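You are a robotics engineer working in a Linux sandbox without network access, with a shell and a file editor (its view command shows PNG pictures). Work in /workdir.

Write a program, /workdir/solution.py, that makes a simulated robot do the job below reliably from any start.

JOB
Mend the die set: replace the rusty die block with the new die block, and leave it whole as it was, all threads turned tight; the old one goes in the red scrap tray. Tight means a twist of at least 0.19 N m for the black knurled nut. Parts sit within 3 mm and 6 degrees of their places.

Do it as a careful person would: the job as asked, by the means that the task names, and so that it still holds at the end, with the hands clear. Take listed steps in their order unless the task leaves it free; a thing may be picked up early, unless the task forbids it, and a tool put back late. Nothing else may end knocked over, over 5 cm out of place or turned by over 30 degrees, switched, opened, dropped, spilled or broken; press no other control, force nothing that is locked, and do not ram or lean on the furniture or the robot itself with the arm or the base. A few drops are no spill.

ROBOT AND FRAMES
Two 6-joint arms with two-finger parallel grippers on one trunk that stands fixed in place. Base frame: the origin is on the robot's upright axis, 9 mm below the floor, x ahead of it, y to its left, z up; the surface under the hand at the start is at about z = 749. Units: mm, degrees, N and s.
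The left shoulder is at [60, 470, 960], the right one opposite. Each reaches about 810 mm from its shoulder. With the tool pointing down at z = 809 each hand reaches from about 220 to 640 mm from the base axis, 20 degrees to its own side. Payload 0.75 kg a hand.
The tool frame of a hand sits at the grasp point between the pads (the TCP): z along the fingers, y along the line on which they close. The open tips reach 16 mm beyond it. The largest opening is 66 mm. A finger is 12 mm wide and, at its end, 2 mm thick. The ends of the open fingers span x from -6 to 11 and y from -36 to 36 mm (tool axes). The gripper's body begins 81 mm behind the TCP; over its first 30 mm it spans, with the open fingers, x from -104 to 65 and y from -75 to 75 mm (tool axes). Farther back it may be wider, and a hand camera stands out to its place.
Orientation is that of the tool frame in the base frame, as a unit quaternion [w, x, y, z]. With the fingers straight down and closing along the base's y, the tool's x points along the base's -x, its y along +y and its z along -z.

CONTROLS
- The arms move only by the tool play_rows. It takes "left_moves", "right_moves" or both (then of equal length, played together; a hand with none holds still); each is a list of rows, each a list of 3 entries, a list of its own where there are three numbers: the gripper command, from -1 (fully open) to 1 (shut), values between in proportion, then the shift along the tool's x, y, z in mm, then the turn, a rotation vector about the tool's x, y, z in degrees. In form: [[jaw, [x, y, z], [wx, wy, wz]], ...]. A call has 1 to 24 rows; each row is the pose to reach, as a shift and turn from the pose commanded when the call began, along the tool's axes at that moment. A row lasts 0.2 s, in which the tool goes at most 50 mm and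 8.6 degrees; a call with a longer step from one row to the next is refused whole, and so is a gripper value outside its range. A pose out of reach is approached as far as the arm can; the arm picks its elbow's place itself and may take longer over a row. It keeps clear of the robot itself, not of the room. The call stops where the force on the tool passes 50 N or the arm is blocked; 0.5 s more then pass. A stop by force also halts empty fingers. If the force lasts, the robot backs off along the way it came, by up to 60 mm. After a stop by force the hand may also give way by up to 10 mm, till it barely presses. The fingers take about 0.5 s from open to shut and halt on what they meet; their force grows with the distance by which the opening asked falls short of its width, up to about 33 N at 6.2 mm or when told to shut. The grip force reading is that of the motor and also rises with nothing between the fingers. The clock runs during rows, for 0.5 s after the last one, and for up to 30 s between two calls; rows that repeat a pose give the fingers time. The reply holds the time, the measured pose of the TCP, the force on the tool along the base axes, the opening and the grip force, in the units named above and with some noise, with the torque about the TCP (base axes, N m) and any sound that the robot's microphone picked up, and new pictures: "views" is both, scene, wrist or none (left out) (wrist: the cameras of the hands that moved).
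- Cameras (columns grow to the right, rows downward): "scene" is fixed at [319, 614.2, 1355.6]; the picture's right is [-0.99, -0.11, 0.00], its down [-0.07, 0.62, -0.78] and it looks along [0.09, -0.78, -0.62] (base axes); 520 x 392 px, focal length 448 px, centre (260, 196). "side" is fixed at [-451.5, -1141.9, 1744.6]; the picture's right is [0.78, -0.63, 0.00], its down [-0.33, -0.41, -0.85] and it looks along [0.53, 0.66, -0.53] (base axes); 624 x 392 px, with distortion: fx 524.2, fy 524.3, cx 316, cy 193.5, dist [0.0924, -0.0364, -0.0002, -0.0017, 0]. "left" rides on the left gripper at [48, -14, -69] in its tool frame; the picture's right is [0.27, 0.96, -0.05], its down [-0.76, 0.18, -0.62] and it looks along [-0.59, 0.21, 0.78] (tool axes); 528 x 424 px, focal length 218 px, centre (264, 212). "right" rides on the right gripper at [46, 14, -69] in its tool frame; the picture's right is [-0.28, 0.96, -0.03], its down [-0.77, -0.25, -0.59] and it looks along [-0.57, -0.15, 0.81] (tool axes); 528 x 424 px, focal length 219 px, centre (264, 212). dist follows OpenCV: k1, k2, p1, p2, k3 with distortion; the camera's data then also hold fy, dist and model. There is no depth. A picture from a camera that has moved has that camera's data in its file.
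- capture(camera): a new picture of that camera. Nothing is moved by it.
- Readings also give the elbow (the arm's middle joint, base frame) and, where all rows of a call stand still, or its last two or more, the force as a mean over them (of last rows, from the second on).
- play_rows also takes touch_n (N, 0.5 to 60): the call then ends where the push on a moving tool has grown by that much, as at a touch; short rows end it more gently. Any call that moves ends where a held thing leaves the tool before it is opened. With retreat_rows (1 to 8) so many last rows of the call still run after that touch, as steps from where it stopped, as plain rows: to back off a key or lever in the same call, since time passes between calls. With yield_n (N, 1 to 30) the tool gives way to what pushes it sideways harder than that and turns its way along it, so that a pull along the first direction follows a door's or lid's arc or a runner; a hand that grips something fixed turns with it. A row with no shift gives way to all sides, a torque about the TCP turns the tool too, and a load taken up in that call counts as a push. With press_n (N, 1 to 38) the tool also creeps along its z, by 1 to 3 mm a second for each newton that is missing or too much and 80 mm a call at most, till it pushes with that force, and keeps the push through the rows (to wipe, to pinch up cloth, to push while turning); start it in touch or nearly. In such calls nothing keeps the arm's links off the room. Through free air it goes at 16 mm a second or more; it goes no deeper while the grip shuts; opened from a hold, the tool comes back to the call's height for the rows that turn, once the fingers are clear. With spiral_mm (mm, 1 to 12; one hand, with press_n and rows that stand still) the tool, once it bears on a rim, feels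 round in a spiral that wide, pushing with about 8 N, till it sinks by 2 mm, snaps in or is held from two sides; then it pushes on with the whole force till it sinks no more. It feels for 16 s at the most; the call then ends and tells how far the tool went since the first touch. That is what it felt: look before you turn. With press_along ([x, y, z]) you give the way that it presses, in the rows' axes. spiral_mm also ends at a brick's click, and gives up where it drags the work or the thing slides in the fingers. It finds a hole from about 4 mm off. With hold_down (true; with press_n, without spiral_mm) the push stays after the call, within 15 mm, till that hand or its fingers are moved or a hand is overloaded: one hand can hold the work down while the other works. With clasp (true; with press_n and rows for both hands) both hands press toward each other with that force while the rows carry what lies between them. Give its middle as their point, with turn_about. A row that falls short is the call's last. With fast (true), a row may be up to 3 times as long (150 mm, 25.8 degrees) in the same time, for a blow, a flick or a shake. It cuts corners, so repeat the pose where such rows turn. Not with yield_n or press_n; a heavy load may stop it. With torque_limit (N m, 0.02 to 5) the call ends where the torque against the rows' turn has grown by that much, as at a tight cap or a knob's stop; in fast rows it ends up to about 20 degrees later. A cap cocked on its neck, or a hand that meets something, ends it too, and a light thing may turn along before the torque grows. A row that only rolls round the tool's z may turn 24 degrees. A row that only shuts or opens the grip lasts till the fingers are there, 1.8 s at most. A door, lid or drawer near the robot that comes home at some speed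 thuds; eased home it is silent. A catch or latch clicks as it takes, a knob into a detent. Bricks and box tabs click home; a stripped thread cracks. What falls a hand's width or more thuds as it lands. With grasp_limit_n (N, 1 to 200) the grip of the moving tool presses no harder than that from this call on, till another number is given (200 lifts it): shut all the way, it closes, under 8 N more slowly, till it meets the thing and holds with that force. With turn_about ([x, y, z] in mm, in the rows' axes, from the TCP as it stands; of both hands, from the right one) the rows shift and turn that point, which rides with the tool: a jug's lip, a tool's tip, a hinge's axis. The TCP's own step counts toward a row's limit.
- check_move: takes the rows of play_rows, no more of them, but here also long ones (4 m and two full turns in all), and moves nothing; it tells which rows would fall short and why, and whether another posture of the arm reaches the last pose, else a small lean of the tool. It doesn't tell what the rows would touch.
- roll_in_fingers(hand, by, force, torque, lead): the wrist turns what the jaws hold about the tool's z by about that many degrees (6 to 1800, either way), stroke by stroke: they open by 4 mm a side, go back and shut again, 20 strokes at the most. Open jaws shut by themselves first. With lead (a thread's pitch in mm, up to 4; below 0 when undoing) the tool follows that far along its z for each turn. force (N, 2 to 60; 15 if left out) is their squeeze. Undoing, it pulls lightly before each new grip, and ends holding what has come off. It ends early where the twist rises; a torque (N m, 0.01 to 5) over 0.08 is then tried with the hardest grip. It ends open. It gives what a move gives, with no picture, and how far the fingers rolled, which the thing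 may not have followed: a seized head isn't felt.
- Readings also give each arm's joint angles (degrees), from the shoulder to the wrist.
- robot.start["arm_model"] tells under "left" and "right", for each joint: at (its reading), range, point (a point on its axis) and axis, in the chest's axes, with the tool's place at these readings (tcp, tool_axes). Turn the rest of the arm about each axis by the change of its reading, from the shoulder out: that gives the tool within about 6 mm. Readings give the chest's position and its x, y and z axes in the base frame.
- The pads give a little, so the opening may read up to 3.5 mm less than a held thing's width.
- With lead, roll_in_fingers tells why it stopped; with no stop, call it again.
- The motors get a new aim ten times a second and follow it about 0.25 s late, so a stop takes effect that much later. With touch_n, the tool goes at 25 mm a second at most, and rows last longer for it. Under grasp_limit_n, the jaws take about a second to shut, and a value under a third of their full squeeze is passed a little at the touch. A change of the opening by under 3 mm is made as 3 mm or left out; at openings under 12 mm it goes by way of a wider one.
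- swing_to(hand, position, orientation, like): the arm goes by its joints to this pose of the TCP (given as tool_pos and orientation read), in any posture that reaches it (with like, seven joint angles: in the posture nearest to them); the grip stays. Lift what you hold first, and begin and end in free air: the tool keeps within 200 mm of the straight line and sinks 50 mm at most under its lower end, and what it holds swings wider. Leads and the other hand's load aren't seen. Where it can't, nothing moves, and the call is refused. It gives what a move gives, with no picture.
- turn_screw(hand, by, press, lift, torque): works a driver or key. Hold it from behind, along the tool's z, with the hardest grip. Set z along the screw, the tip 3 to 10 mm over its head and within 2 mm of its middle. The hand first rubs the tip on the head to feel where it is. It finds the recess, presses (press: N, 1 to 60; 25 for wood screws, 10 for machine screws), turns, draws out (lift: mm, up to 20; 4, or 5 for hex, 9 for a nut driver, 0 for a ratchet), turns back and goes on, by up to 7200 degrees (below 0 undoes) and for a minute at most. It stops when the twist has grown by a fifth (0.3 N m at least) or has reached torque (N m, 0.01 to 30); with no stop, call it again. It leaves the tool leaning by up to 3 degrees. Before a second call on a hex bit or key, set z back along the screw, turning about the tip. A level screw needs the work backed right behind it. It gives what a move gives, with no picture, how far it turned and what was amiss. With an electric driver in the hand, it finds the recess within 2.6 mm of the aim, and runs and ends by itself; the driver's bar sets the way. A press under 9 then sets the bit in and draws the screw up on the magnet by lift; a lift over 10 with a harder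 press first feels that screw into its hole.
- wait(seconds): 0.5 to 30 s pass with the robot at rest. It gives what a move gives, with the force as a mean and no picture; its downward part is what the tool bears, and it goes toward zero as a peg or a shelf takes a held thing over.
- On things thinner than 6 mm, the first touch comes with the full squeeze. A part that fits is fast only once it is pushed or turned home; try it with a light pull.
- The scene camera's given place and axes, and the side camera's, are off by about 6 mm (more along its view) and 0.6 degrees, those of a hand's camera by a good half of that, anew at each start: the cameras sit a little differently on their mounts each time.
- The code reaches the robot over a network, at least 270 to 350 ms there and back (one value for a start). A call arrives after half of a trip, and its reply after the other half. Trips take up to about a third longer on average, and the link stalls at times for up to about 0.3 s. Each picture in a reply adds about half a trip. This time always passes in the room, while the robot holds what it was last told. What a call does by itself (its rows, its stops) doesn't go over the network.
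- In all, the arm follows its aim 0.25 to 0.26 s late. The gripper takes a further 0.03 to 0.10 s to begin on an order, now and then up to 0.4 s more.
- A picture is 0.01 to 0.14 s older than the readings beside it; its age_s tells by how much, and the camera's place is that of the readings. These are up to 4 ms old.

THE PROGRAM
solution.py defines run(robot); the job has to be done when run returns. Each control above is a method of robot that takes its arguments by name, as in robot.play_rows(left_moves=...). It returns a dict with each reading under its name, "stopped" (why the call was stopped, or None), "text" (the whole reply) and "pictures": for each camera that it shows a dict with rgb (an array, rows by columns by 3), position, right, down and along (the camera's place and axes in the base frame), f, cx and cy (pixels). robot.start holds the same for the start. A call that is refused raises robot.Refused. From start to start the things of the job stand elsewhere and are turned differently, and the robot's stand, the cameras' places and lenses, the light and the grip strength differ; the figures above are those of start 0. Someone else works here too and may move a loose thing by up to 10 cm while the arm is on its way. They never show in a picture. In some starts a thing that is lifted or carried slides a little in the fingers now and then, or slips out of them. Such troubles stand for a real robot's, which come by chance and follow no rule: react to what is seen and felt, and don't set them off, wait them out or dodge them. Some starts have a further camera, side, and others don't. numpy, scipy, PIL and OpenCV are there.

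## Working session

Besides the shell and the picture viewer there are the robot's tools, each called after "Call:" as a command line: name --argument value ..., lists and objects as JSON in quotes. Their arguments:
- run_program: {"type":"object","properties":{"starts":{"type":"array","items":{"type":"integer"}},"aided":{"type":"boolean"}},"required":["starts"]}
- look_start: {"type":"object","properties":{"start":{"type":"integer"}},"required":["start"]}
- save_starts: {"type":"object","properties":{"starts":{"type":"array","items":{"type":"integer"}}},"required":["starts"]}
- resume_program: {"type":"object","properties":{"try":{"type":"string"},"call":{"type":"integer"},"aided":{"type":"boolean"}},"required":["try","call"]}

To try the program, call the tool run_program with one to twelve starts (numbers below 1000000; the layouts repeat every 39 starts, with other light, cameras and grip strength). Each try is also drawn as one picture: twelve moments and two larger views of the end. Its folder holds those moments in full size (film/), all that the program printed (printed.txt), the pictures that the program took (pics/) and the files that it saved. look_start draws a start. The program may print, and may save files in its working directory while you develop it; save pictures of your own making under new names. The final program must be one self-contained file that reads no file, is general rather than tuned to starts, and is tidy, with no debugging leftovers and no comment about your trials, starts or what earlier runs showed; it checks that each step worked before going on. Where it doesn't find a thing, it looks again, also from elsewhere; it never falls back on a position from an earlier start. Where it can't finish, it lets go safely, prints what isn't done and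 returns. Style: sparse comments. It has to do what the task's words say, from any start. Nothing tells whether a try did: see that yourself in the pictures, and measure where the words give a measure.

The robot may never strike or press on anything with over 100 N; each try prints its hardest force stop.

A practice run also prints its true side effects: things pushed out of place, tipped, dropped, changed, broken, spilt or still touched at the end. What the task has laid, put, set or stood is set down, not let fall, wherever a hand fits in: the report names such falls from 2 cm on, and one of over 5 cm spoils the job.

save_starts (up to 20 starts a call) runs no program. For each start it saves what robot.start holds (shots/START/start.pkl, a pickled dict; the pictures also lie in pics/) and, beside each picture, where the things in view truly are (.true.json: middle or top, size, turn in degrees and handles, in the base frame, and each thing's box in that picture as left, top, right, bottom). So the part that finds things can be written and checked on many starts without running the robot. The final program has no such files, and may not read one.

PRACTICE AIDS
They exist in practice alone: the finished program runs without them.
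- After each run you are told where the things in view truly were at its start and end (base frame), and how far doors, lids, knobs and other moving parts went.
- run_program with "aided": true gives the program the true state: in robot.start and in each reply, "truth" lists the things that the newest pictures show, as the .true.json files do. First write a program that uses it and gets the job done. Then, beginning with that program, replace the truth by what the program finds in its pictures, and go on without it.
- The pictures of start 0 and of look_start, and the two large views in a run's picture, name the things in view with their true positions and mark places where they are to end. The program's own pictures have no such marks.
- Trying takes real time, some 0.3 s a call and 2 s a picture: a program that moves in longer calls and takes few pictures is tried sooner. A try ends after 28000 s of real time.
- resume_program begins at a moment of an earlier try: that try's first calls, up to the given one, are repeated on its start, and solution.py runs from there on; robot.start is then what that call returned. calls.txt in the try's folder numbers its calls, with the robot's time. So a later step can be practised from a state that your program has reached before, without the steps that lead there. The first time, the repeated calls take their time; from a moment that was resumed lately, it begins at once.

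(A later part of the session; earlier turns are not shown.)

```bash
cd /workdir && cat dev/p1_geom.py dev/p4_hand.py dev/dbg.py dev/ed.py
```

```text
"""Replace the rusty die block of a die set, guided by the wrist cameras."""
import cv2
import numpy as np
from numpy.linalg import inv, norm
from scipy.spatial.transform import Rotation

UP = np.array([0.0, 0.0, 1.0])
CROSS_EDGE = 4  # edges along a part's length have lower numbers


# ---------------------------------------------------------------- geometry

def rot(vector):
    return cv2.Rodrigues(np.radians(np.asarray(vector, float)))[0]


def rot_y(angle):
    return rot([0, angle, 0])


def rot_z(angle):
    return rot([0, 0, angle])


def rotvec(R):
    return Rotation.from_matrix(R[:3, :3]).as_rotvec(degrees=True)


def frame(p=(0, 0, 0), R=None):
    T = np.eye(4)
    T[:3, 3] = p
    if R is not None:
        T[:3, :3] = R[:3, :3]
    return T


def nudge(T, d):
    """T shifted by d[:3] and turned about its own origin by d[3:]."""
    return frame(T[:3, 3] + d[:3], rot(d[3:]) @ T[:3, :3])


def shifted(T, d):
    return frame(T[:3, 3] + d, T)


def apply(T, points):
    return np.asarray(points, float) @ T[:3, :3].T + T[:3, 3]


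def difference(A, B):
    return np.r_[A[:3, 3] - B[:3, 3], rotvec(A[:3, :3] @ B[:3, :3].T)]


def unit(v):
    return v / np.maximum(norm(v, axis=-1, keepdims=True), 1e-9)


def heading(v):
    return np.degrees(np.arctan2(v[1], v[0]))


def wrap(angle, period=360):
    return (angle + period / 2) % period - period / 2


def tilt(T):
    return np.degrees(np.arccos(np.clip(abs(T[2, 2]), 0, 1)))


class Box:
    def __init__(self, length, width, z0, z1, y=0.0):
        self.lo = np.array([-length / 2, y - width / 2, z0])
        self.hi = np.array([length / 2, y + width / 2, z1])

    def hit(self, eye, rays):
        a, b = (self.lo - eye) / rays, (self.hi - eye) / rays
        near, far = np.minimum(a, b).max(1), np.maximum(a, b).min(1)
        return np.where((near < far) & (far > 0), near, np.inf)

    def edges(self, eye, top_only):
        """Points on the outline as seen from eye, their tangents, a point within, and their edges' numbers."""
        facing = np.array([eye < self.lo, eye > self.hi])
        middle = (self.lo + self.hi) / 2
        if top_only:
            facing &= np.array([[0, 0, 0], [0, 0, 1]], bool)
            middle[2] = self.hi[2]
        ends = np.array([self.lo, self.hi])
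        points, tangents, numbers = [np.zeros((0, 3))], [np.zeros((0, 3))], []
        for a, b, c in ((0, 1, 2), (1, 2, 0), (2, 0, 1)):
            length = self.hi[a] - self.lo[a]
            count = int(max(length / 4, min(length / 2, 10)))
            for i, j in ((0, 0), (0, 1), (1, 0), (1, 1)):
                if facing[i, b] != facing[j, c]:
                    p = np.zeros((count, 3))
                    p[:, a] = np.linspace(self.lo[a] + 2.5, self.hi[a] - 2.5, count)
                    p[:, b], p[:, c] = ends[i, b], ends[j, c]
                    points.append(p)
                    tangents.append(np.tile(np.eye(3)[a], (count, 1)))
                    numbers += [CROSS_EDGE * a + 2 * i + j] * count
        return np.vstack(points), np.vstack(tangents), middle, np.array(numbers, int)


class Cylinder:
    def __init__(self, diameter, z0, z1, x=0.0):
        self.r, self.z0, self.z1 = diameter / 2, z0, z1
        self.foot = np.array([x, 0.0, 0.0])

    def hit(self, eye, rays):
        o = eye - self.foot
        a, b = (rays[:, :2] ** 2).sum(1), rays[:, :2] @ o[:2]
        square = b * b - a * (o[:2] @ o[:2] - self.r ** 2)
        root = np.sqrt(np.maximum(square, 0))
        u, v = (self.z0 - o[2]) / rays[:, 2], (self.z1 - o[2]) / rays[:, 2]
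        near = np.maximum((-b - root) / a, np.minimum(u, v))
        far = np.minimum((-b + root) / a, np.maximum(u, v))
        return np.where((square > 0) & (near < far) & (far > 0), near, np.inf)

    def edges(self, eye, top_only):
        o = eye - self.foot
        angles = np.linspace(0, 2 * np.pi, int(12 + 2 * self.r), endpoint=False)
        out = np.c_[np.cos(angles), np.sin(angles), 0 * angles]
        if top_only:
            out = out[:len(out) * int(o[2] > self.z1)]
            top = self.foot + self.z1 * UP
            return top + self.r * out, np.cross(UP, out), top, np.full(len(out), CROSS_EDGE)
        points, tangents = [], []
        for z, cap_seen in ((self.z0, o[2] < self.z0), (self.z1, o[2] > self.z1)):
            rim = out[(out @ o > self.r) != cap_seen]
            points.append(self.r * rim + z * UP)
            tangents.append(np.cross(UP, rim))
        if norm(o[:2]) > 1.5 * self.r:
            heights = np.arange(self.z0 + 1, self.z1 - 0.5, 2.0)
            half = np.degrees(np.arccos(self.r / norm(o[:2])))
            for side in (-half, half):
                points.append(self.r * rot_z(heading(o) + side)[:, 0] + np.outer(heights, UP))
                tangents.append(np.tile(UP, (len(heights), 1)))
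        points, middle = self.foot + np.vstack(points), self.foot + (self.z0 + self.z1) / 2 * UP
        return points, np.vstack(tangents), middle, np.full(len(points), CROSS_EDGE)


# ---------------------------------------------------------------- the arms

UPPER_ARM = np.array([59.55, 0.0, 300.0])
FOREARM, WRIST_TO_TCP, FULL_GAP = 300.0, 199.8, 66.0
JOINT_LOW = np.array([-170, -100, 16, -100, 8, -166])
JOINT_HIGH = np.array([170, 66.5, 172, 100, 120, 166])
SHOULDER, WRIST = np.eye(6)[1], np.array([0, 0, 0, 1, 1, 1])
SLACK = np.array([0.6, 0.6, 0.8, 0.25, 0.25, 0.15])


class Failure(Exception):
    pass


class Dropped(Failure):
    pass


class Hand:
    """One arm. Poses are true ones; joint angles are those read, mirrored for the left arm."""

    def __init__(self, robot, name, world):
        self.robot, self.name, self.world = robot, name, world
        start = robot.start
        self.shoulder = np.array(start["arm_model"][name]["point"][1]) + np.round(start["chest position"])
        self.errors = [(name, "offsets"), (name, "slack")]
        world.belief.reset(self.errors[0], [1.3, 0.9, 1.0, 3.0, 1.5, 2.5])
        world.belief.reset(self.errors[1], SLACK)
        self.read(start)
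        self.command = self.forward(self.joints)
        self.opening = FULL_GAP
        self.load = None
        self.seen_from = self.joints
        # A moving joint comes to rest at command + sag - band * direction.
        self.sag = np.array([0.0, 0.45, 0.0, 0.0, 0.1, 0.0])
        self.unladen = self.sag.copy()
        self.band = np.array([0.18, 1.15, 0.5, 0.12, 0.3, 0.27])
        self.doubt = np.tile(np.diag([0.3, 0.15]) ** 2, (6, 1, 1))
        self.cast = np.ones(3)
        self.given_mount = inv(self.command) @ View(start["pictures"][name], self).given
        self.mount, self.mount_fits = self.given_mount, []
        self.cast = self.view(start["pictures"][name]).cast()

    @property
    def holds_bar(self):
        return self.load is not None and not self.load.round

    @property
    def load_sag(self):
        return np.array([0, 0.045, 0.02, 0, 0, 0]) * (self.load.size[2] if self.holds_bar else 0)

    def forward(self, q):
        upper = rot_z(q[0]) @ rot_y(q[1])
        fore = upper @ rot_y(q[2])
        tool = fore @ rot_z(q[3]) @ rot_y(q[4]) @ rot_z(q[5])
        return frame(self.shoulder + upper @ UPPER_ARM + FOREARM * fore[:, 2] + WRIST_TO_TCP * tool[:, 2], tool)

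    def inverse(self, T):
        wrist = T[:3, 3] - WRIST_TO_TCP * T[:3, 2] - self.shoulder
        upper, crook = norm(UPPER_ARM), np.arctan2(UPPER_ARM[0], UPPER_ARM[2])
        bend = np.arccos(np.clip((wrist @ wrist - upper ** 2 - FOREARM ** 2) / (2 * upper * FOREARM), -1, 1))
        lean = np.arctan2(norm(wrist[:2]), wrist[2]) - np.arctan2(FOREARM * np.sin(bend), upper + FOREARM * np.cos(bend))
        arm = [heading(wrist), np.degrees(lean - crook), np.degrees(bend + crook)]
        R = (rot_z(arm[0]) @ rot_y(arm[1] + arm[2])).T @ T[:3, :3]
        return np.array(arm + [heading(R[:, 2]), np.degrees(np.arccos(np.clip(R[2, 2], -1, 1))),
                               heading([-R[2, 0], R[2, 1]])])

    def pose(self, joints=None):
        belief = self.world.belief
        q = self.joints if joints is None else joints
        return nudge(self.forward(q + belief[self.errors[0]]), belief[self.errors[1]])

    def solve(self, T):
        belief = self.world.belief
        return self.inverse(nudge(T, -belief[self.errors[1]])) - belief[self.errors[0]]

    def margin(self, T):
        """Degrees left to the nearest joint limit at this pose; the elbow is to stay well bent."""
        q = self.solve(T)
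        return min((q - JOINT_LOW).min(), (JOINT_HIGH - q).min(), (q[2] - 38) / 2)

    def read(self, reply):
        w, x, y, z = reply[self.name + "_orientation"]
        self.joints = self.inverse(frame(reply[self.name + "_tool_pos"], Rotation.from_quat([x, y, z, w]).as_matrix()))
        self.gap = reply[self.name + "_finger_gap"]
        self.force = np.array(reply[self.name + "_ft_force"])
        self.moment = np.array(reply[self.name + "_moment"])
        self.reply = reply

    def view(self, picture=None):
        view = View(picture or self.robot.capture(camera=self.name)["pictures"][self.name], self)
        view.joints = self.joints = self.inverse(view.given @ inv(self.given_mount))
        view.gap = self.gap
        if self.gap > FULL_GAP - 2 and len(self.mount_fits) < 8:
            error, share = fit_mount(view, self.given_mount)
            if share > 0.6:
                self.mount_fits.append(error)
                self.mount = nudge(self.given_mount, np.median(self.mount_fits, 0))
        view.mask_fingers(self.mount)
        return self.attend(view)

    def attend(self, view):
        """Forget as much of the arm's slack as its posture has changed since the last picture used."""
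        keep = np.exp(-0.02 - norm((view.joints - self.seen_from) * [1, 1, 1, 1, 1, 0.3]) / 40)
        self.world.belief.loosen(self.errors[1], SLACK * np.sqrt(1 - keep ** 2), keep)
        self.seen_from = view.joints
        return view

    def play(self, commands, **options):
        """Send joint commands as rows, with rows between where a step would be too long."""
        poses, last = [], self.command
        for q in commands:
            goal = self.forward(np.clip(q, JOINT_LOW - 1, JOINT_HIGH + 1))
            d = difference(goal, last)
            only_rolls = norm(d[:3]) < 1e-3 and norm(goal[:3, 2] - last[:3, 2]) < 1e-5
            count = int(max(norm(d[:3]) / 48, norm(d[3:]) / (23 if only_rolls else 8.3))) + 1
            poses += [nudge(last, d * (i + 1) / count) for i in range(count)]
            last = goal
        jaw = float(np.clip(1 - 2 * self.opening / FULL_GAP, -1, 1))
        for first in range(0, len(poses), 24):
            steps = [inv(self.command) @ T for T in poses[first:first + 24]]
            rows = [[jaw, T[:3, 3].tolist(), rotvec(T).tolist()] for T in steps]
            self.read(self.robot.play_rows(**{self.name + "_moves": rows}, **options))
            self.command = self.command @ steps[-1]
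            if self.reply["stopped"]:
                self.command = self.forward(self.joints)
                self.sag, self.unladen = self.load_sag, np.zeros(6)
                self.doubt[:, 0, 0] += 0.1
                DEBUG("STOP", S.calls, self.reply["stopped"][:90], self.force, self.moment)
            if self.load is not None and self.gap < 0.4 * self.load.size[1]:
                raise Dropped(f"the {self.load.name} slipped out of the fingers")
            if self.reply["stopped"]:
                return False
        return True

    def follow(self, path, rest=1, push=0.0, learn=True, **options):
        """Lead the joints along a path, ahead of it by what friction holds back."""
        at, commands = self.joints.copy(), []
        way = np.zeros(6)
        for q in path:
            moving = abs(q - at) > 0.04
            way = np.where(moving, np.sign(q - at), way)
            at = np.where(moving, q, at)
            commands.append(at + way * self.band - self.sag + push)
        before = self.joints
        done = self.play(commands + commands[-1:] * rest, **options)
        if done and learn:
            for j in np.flatnonzero(way):
                stuck = abs(self.joints[j] - before[j]) < 0.06
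                h = np.array([1, -way[j]])
                self.doubt[j] += np.diag([0.04, 0.01]) ** 2
                gain = self.doubt[j] @ h / (h @ self.doubt[j] @ h + (0.3 if stuck else 0.15) ** 2)
                self.doubt[j] -= np.outer(gain, h @ self.doubt[j])
                self.sag[j] += gain[0] * (self.joints[j] - at[j])
                self.band[j] += gain[1] * (self.joints[j] - at[j])
        return done

    def line(self, goal, speed):
        """Joint angles along a straight way; a bar in the fingers stays level as it swivels."""
        start, change = self.pose(), self.solve(goal) - self.joints
        way, turn = goal[:3, 3] - start[:3, 3], goal[:3, :3] @ start[:3, :3].T
        swivel = change[0] - change[5]
        swivel += wrap(heading([turn[0, 0] + turn[1, 1], turn[1, 0] - turn[0, 1]]) - swivel)
        lean = rotvec(rot_z(-swivel) @ turn)
        count = int(max(norm(way) / (0.2 * speed), abs(change[3:]).max() / 8)) + 1
        path = []
        for t in np.arange(1, count + 1) / count:
            even = self.joints + t * change
            turned = rot_z(t * swivel) @ rot(t * lean) @ start[:3, :3] if self.holds_bar else self.pose(even)
            path.append(even + wrap(self.solve(frame(start[:3, 3] + t * way, turned)) - even))
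        return path

    def move(self, goal, speed=150, **options):
        if self.holds_bar:
            self.doubt[1:3, 0, 0] += (norm(difference(goal, self.pose())[:3]) / 400) ** 2
        return self.follow(self.line(goal, speed), **options)

    def correction(self, goal, point):
        """Changes of the shoulder and wrist joints that bring a point of the tool to its place at the goal."""
        tip = frame(point)
        here = self.pose() @ tip
        J = np.stack([difference(self.pose(self.joints + 0.01 * e) @ tip, here) / 0.01 for e in np.eye(6)], 1)
        rows, columns, change = [0, 1, 2, 5], [1, 3, 4, 5], np.zeros(6)
        change[columns] = np.linalg.solve(J[np.ix_(rows, columns)], difference(goal @ tip, here)[rows])
        return change

    def aim(self, goal, point=TIP_Z * UP, tolerance=0.09):
        """Set the wrist, which sticks least, so that the shoulder alone would take the point to the goal."""
        for _ in range(5):
            change = self.correction(goal, point) * WRIST
            if (abs(change[3:]) < tolerance * np.array([1, 1, 2.5])).all():
                break
            self.follow([self.joints + change])

    def roll(self, angle, step=22, push=0.0, **options):
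        """Turn the last joint alone to this angle."""
        start = self.joints - self.sag + push
        turn = angle - self.joints[5]
        count = int(abs(turn) / step) + 1
        return self.play([start + np.eye(6)[5] * turn * i / count for i in range(count + 1)], **options)

    def bearing(self, mm):
        """Joint offsets with which the shoulder would lower a free hand by so much (raise, below 0)."""
        lever = norm(self.pose()[:2, 3] - self.shoulder[:2])
        return SHOULDER * (np.degrees(mm / lever) + np.sign(mm) * self.band[1])

    def grip(self, opening):
        self.opening = opening
        self.follow([self.joints], rest=3, learn=False)



import os,pickle,builtins,traceback
def DEBUG(*a): print(*a)
for _f in sorted(os.listdir('/workdir/dev')):
    if _f[0]=='p' and _f[1].isdigit() and _f.endswith('.py'): exec(compile(open('/workdir/dev/'+_f).read(),'/workdir/dev/'+_f,'exec'))
np.set_printoptions(precision=2,suppress=True,linewidth=200)
class Fake: pass
def draw(view,found,text='',im=None):
    if im is None: im=cv2.resize(view.rgb[...,::-1],None,fx=2,fy=2,interpolation=cv2.INTER_CUBIC)
    for m in found.values():
        for at,good in m.marks:
            for u,g in zip(at,good): cv2.circle(im,(int(2*u[0]+1),int(2*u[1]+1)),1,(0,255,255) if g else (0,0,255),-1)
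    cv2.putText(im,text,(4,40),0,.7,(255,0,255),2)
    return im
def tr(r,name): return [(*[int(c) for c in t['centre']],int(t['yaw']),t['tilt']) for t in r.get('truth') or [] if t['name']==name and 'centre' in t]
def TRUTH(hand,name): return tr(hand.reply,name)
S=Fake();S.view=None;S.n=0;S.calls=0;S.time=0;S.job=None
def SHOW(view,part,found):
    if view is not S.view: S.view,S.im=view,None;S.n=S.calls
    S.im=draw(view,found,im=S.im);cv2.imwrite(f'f{S.n:03d}.jpg',S.im)
    w=S.job.world;pickle.dump((view.rgb,view.f,{(p.name,i):w.to_camera(view,p) for i,p in enumerate(w.parts)}),open(f'v{S.n:03d}.pkl','wb'))
    print(f'   f{S.n:03d}',' '.join(f'{p.name.split()[0]}:{m.good}/{m.seen}'+(f'(x{m.cross_good}/{m.cross_seen})' if not p.round else '') for p,m in found.items() if m.seen),w.belief[part] if part.parent is not None else '')
def CHECK(job,name):
    rb=job.left.robot;views=job.views;job.views=[];job.left.robot=job.right.robot=None
    pickle.dump((job,S.calls),open(f'ck_{name}.pkl','wb'));job.views=views;job.left.robot=job.right.robot=rb
    print(f'== {name} done: call {S.calls} t {S.time:.0f} k {job.world.scale:.3f}')
class Spy:
    def __init__(s,r): s.r=r;s.start=r.start;s.Refused=r.Refused
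    def __getattr__(s,n):
        def f(**k):
            o=getattr(s.r,n)(**k);S.calls+=1;S.time=o.get('time',S.time)
            for l in o['text'].split('\n'):
                if any(x in l for x in('sound','heard','thud','click','crack','left the','slip')): print('  TEXT',S.calls,l[:200])
            return o
        return f
def dev_run(robot,resume=None,until=None):
    robot=Spy(robot);steps=list(STEPS)
    if resume:
        job,S.calls=pickle.load(open(f'/workdir/runs/{resume[0]}/ck_{resume[1]}.pkl','rb'));job.left.robot=job.right.robot=robot;steps=steps[steps.index(resume[1])+1:]
        for a,b in[(job.sole,make_sole()),(job.retainer,make_retainer()),(job.tray,make_tray()),(job.new,make_block('n',GREYS,STEEL,True)),(job.old,make_block('o',BROWNS,RUST,False))]+[(p,make_pin()) for p in job.pins]+[(p,make_nut()) for p in job.nuts]: a.outlines,a.solids=b.outlines,b.solids
        if 'fit_retainer' not in steps: job.retainer.outlines[1:]=stud_tips()
    else: job=Repair(robot)
    S.job=job
    try:
        for st in steps:
            getattr(job,st)();CHECK(job,st)
            if st==until:break
    except Exception as e:
        print(traceback.format_exc());builtins.print('FAILED',st,S.calls,repr(e))
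if 'runs' in os.getcwd():
    _log=open('log.txt','w',buffering=1)
    def print(*a,**k): builtins.print(*a,**k,file=_log)
def sub(f,a,b):
    f='/workdir/dev/'+[x for x in __import__('os').listdir('/workdir/dev') if x.startswith(f) and x.endswith('.py')][0]
    s=open(f).read();assert s.count(a)==1,(f,a,s.count(a));open(f,'w').write(s.replace(a,b))
def between(f,a,b,new):
    f='/workdir/dev/'+[x for x in __import__('os').listdir('/workdir/dev') if x.startswith(f) and x.endswith('.py')][0]
    s=open(f).read();assert s.count(a)==1,(f,a,s.count(a));i=s.index(a);j=s.index(b,i+1) if b else len(s);open(f,'w').write(s[:i]+new+s[j:])
```

```bash
cd /workdir && sed -n 1,420p dev/p6_job.py
```

```text
# ---------------------------------------------------------------- handling

DOWN = np.diag([-1.0, 1.0, -1.0])
PAD_X = 4.0
TRAVEL_HEIGHT = 110.0
SEATED = [0.25, 0.25, 0.2, 0.3, 0.1, 0.2]
ON_STUD = [0.2, 0.2, 0.6, 0.2, 0.2, 0.1]
ON_TABLE = [3, 3, 0.2, 0.2, 0.2, 2]
PUSHED = np.array([1.5, 1.5, 0, 0, 0, 0.7])
SLID = np.array([0.7, 0.03, 0.7, 0.1, 1.0, 0.05])
LOOKOUTS = ((420, -180), (290, -180), (420, -420), (290, -420), (380, 20), (530, -300), (380, -620))


def tool(point, yaw, lean=0.0, pad=PAD_X):
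    """The tool with its fingertips at the point and its camera looking toward yaw, leaning back from there."""
    return frame(point, rot_z(yaw) @ DOWN @ rot_y(-lean)) @ frame([-pad, 0, -TIP_Z])


def level(T):
    return frame(T[:3, 3], rot_z(heading(T[:, 0])))


class Bench:
    """Looking at, taking, carrying and fitting the parts."""

    def __init__(self, robot):
        self.world = world = World()
        self.left, self.right = Hand(robot, "left", world), Hand(robot, "right", world)
        self.sole, self.retainer, self.tray = make_sole(), make_retainer(), make_tray()
        self.old = make_block("rusty die block", BROWNS, RUST, False)
        self.new = make_block("new die block", GREYS, STEEL, True)
        self.nuts, self.pins = [make_nut() for _ in STUDS], [make_pin() for _ in PINS]
        self.unseen = {self.sole, self.new, self.tray}
        for part in (self.sole, self.new, self.tray):
            world.put(part, None, frame([0, 0, 1e4]), ON_TABLE)
        world.put(self.retainer, self.sole, frame([0, 0, RETAINER_SEAT]), SEATED)
        for nut, x in zip(self.nuts, STUDS):
            world.put(nut, self.sole, frame([x, 0, NUT_SEAT + 0.5]), ON_STUD)
        self.hand, self.calibrated, self.views = None, [], []

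    def outward(self, point):
        return heading(point - self.hand.shoulder)

    def across(self, pose):
        """The heading square to a part that leads away from the shoulder."""
        outward = self.outward(pose[:3, 3])
        return outward + wrap(heading(pose[:, 1]) - outward, 180)

    def travel(self, goal, speed=180):
        """Go to the goal at a height that clears what is on the table, turning where it is nearer the robot."""
        hand, here = self.hand, self.hand.pose()
        far = difference(goal, here)
        if norm(far[:2]) > 15 or norm(far[3:]) > 10:
            height = self.world.table + TRAVEL_HEIGHT + 15 * hand.holds_bar
            start, end = (shifted(T, max(height - T[2, 3], 0) * UP) for T in (here, goal))
            stops = [start, end]
            if hand.holds_bar and max(start[0, 3], end[0, 3]) > 460:
                back = np.array([max(start[0, 3], end[0, 3]) - 450, 0, 0])
                stops.insert(1, shifted(max(stops, key=lambda T: T[0, 3]), -back))
            for stop in stops:
                if min(norm(difference(stop, T)) for T in (hand.pose(), goal)) > 4:
                    hand.move(stop, speed)
        hand.move(goal, speed)

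    def face(self, point, orientation, distance, ahead=20):
        """Point the camera at a spot, leaning out as far as the arm's reach demands."""
        sideways = rot_z(self.outward(point))[:, 1]
        poses = [frame(point, rot(-lean * sideways) @ orientation[:3, :3]) @ frame([-ahead, 0, -distance])
                 for lean in range(0, 50, 3)]
        self.travel(max(poses, key=lambda T: min(self.hand.margin(T), 4)), 220)

    def picture(self):
        self.views.append(self.hand.view())
        return self.views[-1]

    def refit(self, view, part, loose):
        """Fit a part and all on it near its believed place; False if the picture doesn't bear that out."""
        world = self.world
        before = world.belief.snapshot()
        for factor in (1, 5):
            world.belief.loosen(part, factor * loose)
            found = world.fit(view, world.riders(part))
            SHOW(view, part, found)
            along = sum(match.good - 0.45 * match.seen for match in found.values())
            across = sum(match.cross_good - 0.4 * match.cross_seen for match in found.values())
            if along >= 0 and across >= -3:
                return True
            world.belief.restore(before)
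        DEBUG("LOST", part.name)
        return False

    def look(self, part):
        """Refresh the places of a loose part and of what the hand holds; False if the part isn't there."""
        view = self.picture()
        if self.hand.load is not None:
            self.refit(view, self.hand.load, SLID)
        return self.refit(view, part, PUSHED)

    def track(self, part):
        """Look at a loose part and search for it if it has been moved; True if the hand could stay."""
        there = self.look(part)
        if not there:
            self.search(part)
        return there

    def overlook(self, spot):
        self.face(np.r_[spot, self.world.table], DOWN, 375, -10)
        return self.picture()

    def search(self, part):
        """Find a loose part from high up, and make sure of it from nearer by."""
        world, rest = self.world, 12.0 * (part is self.new)
        places = [(x, y if self.hand is self.right else -y) for x, y in LOOKOUTS]
        if part not in self.unseen:
            places.insert(0, world.pose(part)[:2, 3])
        for spot in places:
            view = self.overlook(spot)
            before = world.belief.snapshot()
            if world.find(view, part, [min(spot[0], 400), spot[1]], 210, rest, 0.5):
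                hint = level(world.pose(part))
                world.belief.restore(before)
                self.face(hint[:3, 3], rot_z(self.across(hint)) @ DOWN, 140 if part.round else 220)
                if world.find(self.picture(), part, hint[:3, 3], 130, rest):
                    self.unseen.discard(part)
                    return
        raise Failure(f"the {part.name} was not found")

    def use(self, hand):
        """Work with this hand from now on; the first time, gauge its arm on the die set."""
        world = self.world
        if hand is not self.hand:
            self.hand = self.left if hand is self.right else self.right
            self.stand_clear()
            self.hand = hand
        if hand not in self.calibrated:
            known = world.pose(self.sole)
            self.search(self.sole)
            for distance, turn in ((100, 70), (80, -60)):
                across = self.across(world.pose(self.sole))
                self.face(world.point(self.sole, NUT_SEAT * UP), rot_z(across + turn) @ DOWN, distance)
                self.track(self.sole)
            miss = difference(known, world.pose(self.sole))[[0, 1, 5]]
            if self.calibrated and norm(miss * [1, 1, 8]) < 40:
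                world.belief.observe(self.sole, [0, 1, 5], miss, [2, 2, 0.5])
            self.calibrated.append(hand)

    def stand_clear(self):
        self.travel(frame([330, 0.9 * self.hand.shoulder[1], self.world.table + 300], DOWN), 220)

    def bar_grasp(self, height, *stations, hand=None, offsets=(0,)):
        """The grasp of a bar, in its own frame, with which the arm reaches one pose of each station."""
        hand, options = hand or self.hand, []
        for x in offsets:
            for yaw in (0, 180):
                for lean in range(0, 31, 5):
                    grasp = tool([x * self.world.scale, 0, height * self.world.scale + lean / 12], yaw, lean)
                    margin = min(max(hand.margin(T @ grasp) for T in poses) for poses in stations)
                    roll = abs(hand.solve(stations[-1][0] @ grasp)[5])
                    options.append((min(margin, 6) - lean / 20 - abs(x) / 60 - roll / 300, grasp))
        return max(options, key=lambda option: option[0])

    def approach(self, part, grasp, opening, hover=40):
        """Bring the open fingers over the part, following it if it has been moved."""
        base = part
        while base.parent is not None:
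            base = base.parent
        self.hand.opening = opening
        for _ in range(4):
            self.travel(shifted(grasp(), hover * UP))
            if self.track(base) and norm(difference(shifted(grasp(), hover * UP), self.hand.pose())) < 8:
                return
        raise Failure(f"the hand did not get over the {part.name}")

    def spans(self, part):
        return abs(self.hand.gap + 1.5 - self.world.scale * part.size[1]) < 3

    def take(self, part, grasp, opening, hover=40):
        hand = self.hand
        for _ in range(3):
            self.approach(part, grasp, opening, hover)
            goal = grasp()
            hand.move(goal, 50)
            if abs(difference(goal, hand.pose())[2]) > 1.5:
                hand.move(goal, 30)
            hand.aim(goal, tolerance=0.15)
            hand.grip(0)
            DEBUG("take", part.name, difference(hand.pose(), goal), hand.gap)
            if self.spans(part):
                return
            hand.grip(opening)
        raise Failure(f"the fingers did not get hold of the {part.name}")

    def carry(self, part):
        """From now on the part rides in the fingers, which have squared it up."""
        hand, world = self.hand, self.world
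        held = inv(hand.pose()) @ world.pose(part)
        up = unit(held[:3, 2] * [1, 0, 1])
        side = np.array([0, 1.0 if part.round else np.sign(held[1, 1]), 0])
        world.put(part, hand, frame(held[:3, 3] * [1, 0, 1], np.c_[np.cross(side, up), side, up]),
                  [0.5, 0.15, 0.7, 0.5, 0.7, 0.4])
        hand.load, hand.unladen = part, hand.sag.copy()
        if hand.holds_bar:
            hand.sag += hand.load_sag
            hand.doubt[1:5, 0, 0] += [0.2, 0.1, 0.02, 0.02]

    def lift(self, part, height):
        self.carry(part)
        self.hand.move(shifted(self.hand.pose(), height * self.world.pose(part)[:3, 2]), 40)

    def placing(self, pose):
        """The tool's pose at which the held part has this pose."""
        return pose @ inv(self.world.pose(self.hand.load)) @ self.hand.pose()

    def let_go(self, opening, rise=45):
        hand = self.hand
        if hand.load is not None:
            hand.load, hand.sag = None, hand.unladen
            hand.doubt[1:3, 0, 0] += 0.02
        hand.grip(opening)
        hand.move(shifted(hand.pose(), rise * UP), 80)

    def resting(self, place, floor):
        """The tool's pose at which the held part lies at the place, whichever way round is handier."""
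        hand = self.hand
        spot = np.r_[place[:2], self.world.table + floor - 1]
        yaws = [place[2], place[2] + 180] if hand.holds_bar else [self.outward(spot)]
        return max((self.placing(frame(spot, rot_z(yaw))) for yaw in yaws),
                   key=lambda T: min(hand.margin(T), 6) - abs(hand.solve(T)[5] - hand.joints[5]) / 200)

    def set_down(self, place, opening=44, floor=0.0):
        hand, world, part = self.hand, self.world, self.hand.load
        goal = self.resting(place, floor)
        self.travel(shifted(goal, 25 * UP), 130)
        hand.move(goal, 40)
        if hand.pose()[2, 3] > goal[2, 3] + 3:
            hand.move(goal, 30)
        DEBUG("set", part.name, difference(hand.pose(), goal), hand.gap)
        rest = level(world.pose(part))
        rest[2, 3] = floor
        world.put(part, None, rest, ON_TABLE)
        self.let_go(opening)

    def hover(self, pose):
        """Bring the held part to a pose over the die set, and look at both."""
        for _ in range(3):
            self.travel(self.placing(pose()), 130)
            if self.track(self.sole):
                return
        raise Failure("the die set could not be made out")

    def line_up(self, pose, point, look=True):
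        """Hover with the held part just above a pose, aimed at it; gives the tool's goal."""
        hand = self.hand
        for attempt in range(4):
            above = shifted(self.placing(pose()), 4 * UP)
            miss = difference(above, hand.pose())
            if norm(miss[:2]) > 3 or not -3 < miss[2] < 1.5 or norm(miss[3:5]) > 1.0 or abs(miss[5]) > 5:
                hand.move(above, 30)
            if look and not attempt:
                self.look(self.sole)
        goal = self.placing(pose())
        hand.aim(goal, point())
        DEBUG("  line", difference(goal, hand.pose()), hand.correction(goal, point())[3:])
        return goal

    def lower(self, goal, point, beyond):
        """Go down with the shoulder alone, so that no other joint has to break loose; gives the joints' aim."""
        hand, start = self.hand, self.hand.joints.copy()
        drop = hand.correction(shifted(goal, -beyond * UP), point) * SHOULDER
        hand.follow([start + t * drop for t in np.linspace(0.2, 1, 5)], learn=False)
        return start + drop

    def enter(self, goal, point, depth):
        """Lower the held part onto its opening, rubbing round till it sinks in."""
        hand, pressing = self.hand, self.lower(goal, point, depth + 2)
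        for radius in (0.3, 0.55, None):
            sunk = goal[2, 3] - hand.pose()[2, 3]
            DEBUG("  enter", round(sunk, 1), hand.force)
            if sunk > depth or radius is None:
                return sunk > depth
            circle = [radius * np.array([0, 0, 0, 1.5 * np.sin(a), np.cos(a), 1.5 * np.sin(a / 2)])
                      for a in np.arange(22) * np.pi / 3.6] + [np.zeros(6)]
            hand.follow([pressing + wiggle for wiggle in circle], learn=False)

    def fit_on(self, seat, entries, tip=0.0):
        """Put the held part on its seat; entries are the heights over it at which it must slip into a fit."""
        hand, world, part = self.hand, self.world, self.hand.load

        def point():
            return apply(inv(hand.pose()), world.point(part, tip * UP))

        for _ in range(4):
            self.hover(lambda: shifted(seat(), (entries[0] * world.scale + 14) * UP))
            for height in entries:
                goal = self.line_up(lambda: shifted(seat(), height * world.scale * UP), point)
                if not self.enter(goal, point(), 3.0):
                    break
            else:
                for _ in range(3):
                    hand.move(self.placing(shifted(seat(), -2 * UP)), 25)
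                    DEBUG("  seat", difference(hand.pose(), self.placing(seat())), hand.force)
                    if world.pose(part)[2, 3] < seat()[2, 3] + 1.5:
                        return
        raise Failure(f"the {part.name} would not go onto its seat")


# ---------------------------------------------------------------- the job

STROKE = 150.0
ROLL_STIFFNESS = 0.23  # N m for each degree that the last joint trails its command
AMPLE_TWIST = 0.34  # N m as read: the 0.19 asked for, the joint's friction and a margin


class Repair(Bench):
    def __init__(self, robot):
        super().__init__(robot)
        self.table, self.parking = None, {}

    def survey(self):
        world = self.world
        self.use(self.right)
        self.overlook(LOOKOUTS[1])
        self.search(self.new)
        self.table = Table(world, self.views, self.sole, self.left, self.right)
        new = world.pose(self.new)
        self.slide_set(self.table.work_place(abs(wrap(heading(new[:, 0]) - self.outward(new[:3, 3]), 180)) < 22), 1)
        self.use(self.right)
        self.face(world.point(self.sole, NUT_SEAT * UP), rot_z(self.across(world.pose(self.sole))) @ DOWN, 100)
        self.track(self.sole)
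        places, _ = self.table.arrange(as_place(world.pose(self.sole)))
        self.parking = dict(zip([self.old, self.retainer] + self.nuts, places))
        DEBUG("parking", places, _)

    def slide_set(self, place, tolerance):
        """Slide the whole die set over the table by its retainer."""
        world = self.world
        for _ in range(3):
            here, there = world.pose(self.sole), frame([*place[:2], world.table], rot_z(place[2]))
            DEBUG("slide", difference(there, here))
            if norm(difference(there, here) * [1, 1, 0, 0, 0, 2]) < tolerance:
                return

            def grasp(hand):
                return self.bar_grasp(RETAINER_SEAT - 4, [there], [here], hand=hand, offsets=(0, -92, 92))

            self.use(self.left if grasp(self.left)[0] > grasp(self.right)[0] + 1 else self.right)
            hand, held = self.hand, grasp(self.hand)[1]
            self.take(self.retainer, lambda: world.pose(self.sole) @ held, 50)
            goal = there @ inv(world.pose(self.sole)) @ hand.pose()
            relative = inv(hand.pose()) @ world.pose(self.sole)
            hand.move(goal, 50, learn=False)
            lag = hand.solve(goal) - hand.joints
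            hand.follow([hand.solve(goal)], rest=2, push=np.clip(lag * [1, 0, 1, 0, 0, 1], -5, 5), learn=False)
            DEBUG("slid", lag, difference(hand.pose(), goal), hand.force)
            hand.follow([hand.joints], learn=False)
            moved = level(hand.pose() @ relative)
            moved[2, 3] = 0
            world.put(self.sole, None, moved, ON_TABLE)
            self.let_go(50, 60)
            self.track(self.sole)
            tolerance = max(tolerance, 9)

    def nut_grasp(self, nut, roll):
        point = self.world.point(nut, 4.2 * UP)
        return tool(point, self.outward(point) - roll, pad=0)

    def is_loose(self):
        """Whether what the fingers hold follows a light pull."""
        hand, height = self.hand, self.hand.pose()[2, 3]
        for pull in (6, 9):
            hand.follow([hand.joints], push=hand.bearing(-pull), learn=False)
            rise = hand.pose()[2, 3] - height
            DEBUG("  rise", round(rise, 1), hand.force[2], hand.sag[1].round(2), hand.band[1].round(2))
            if not 0.5 < rise < 2.2:
                break
        return rise > 2.2

    def wind_back(self, nut, roll):
        """Open the fingers and bring them round the nut for the next stroke."""
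        hand = self.hand
        hand.grip(42)
        hand.roll(roll)
        if not self.look(self.sole):
            self.approach(nut, lambda: self.nut_grasp(nut, roll), 42)
        goal = self.nut_grasp(nut, roll)
        for _ in range(2):
            miss = difference(goal, hand.pose())
            if norm(miss[:2]) > 3 or abs(miss[2]) > 1.5 or norm(miss[3:5]) > 1.2:
                hand.move(goal, 40)
        hand.aim(goal, tolerance=0.13)

    def unscrew(self, nut):
        hand, world = self.hand, self.world
        self.take(nut, lambda: self.nut_grasp(nut, STROKE), 44, 30)
        for _ in range(16):
            hand.roll(-STROKE)
            if self.is_loose():
                self.lift(nut, 15)
                return self.set_down(self.parking[nut])
            nut.origin[2, 3] = min(nut.origin[2, 3] + 0.8, STUD_TOP)
            world.belief.loosen(nut, [0, 0, 0.3, 0, 0, 0])
            self.wind_back(nut, STROKE)
            hand.grip(0)
        raise Failure("a nut would not come off")

    def take_off(self, bar, height, rise):
        world, place = self.world, self.parking[bar]
        ends = [frame([*place[:2], world.table], rot_z(place[2] + turn)) for turn in (0, 180)]
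        self.take(bar, lambda: world.pose(bar) @ self.bar_grasp(height, ends, [world.pose(bar)])[1], 46)
        self.lift(bar, rise)
        self.look(self.sole)
        self.set_down(place)

    def take_apart(self):
        for nut in self.nuts:
            self.unscrew(nut)
        CHECK(self, "nuts")
        self.take_off(self.retainer, 0.5, 25)
        self.world.put(self.old, self.sole, frame([0, 0, SOLE_TOP]), SEATED)
        for pin, x in zip(self.pins, PINS):
```

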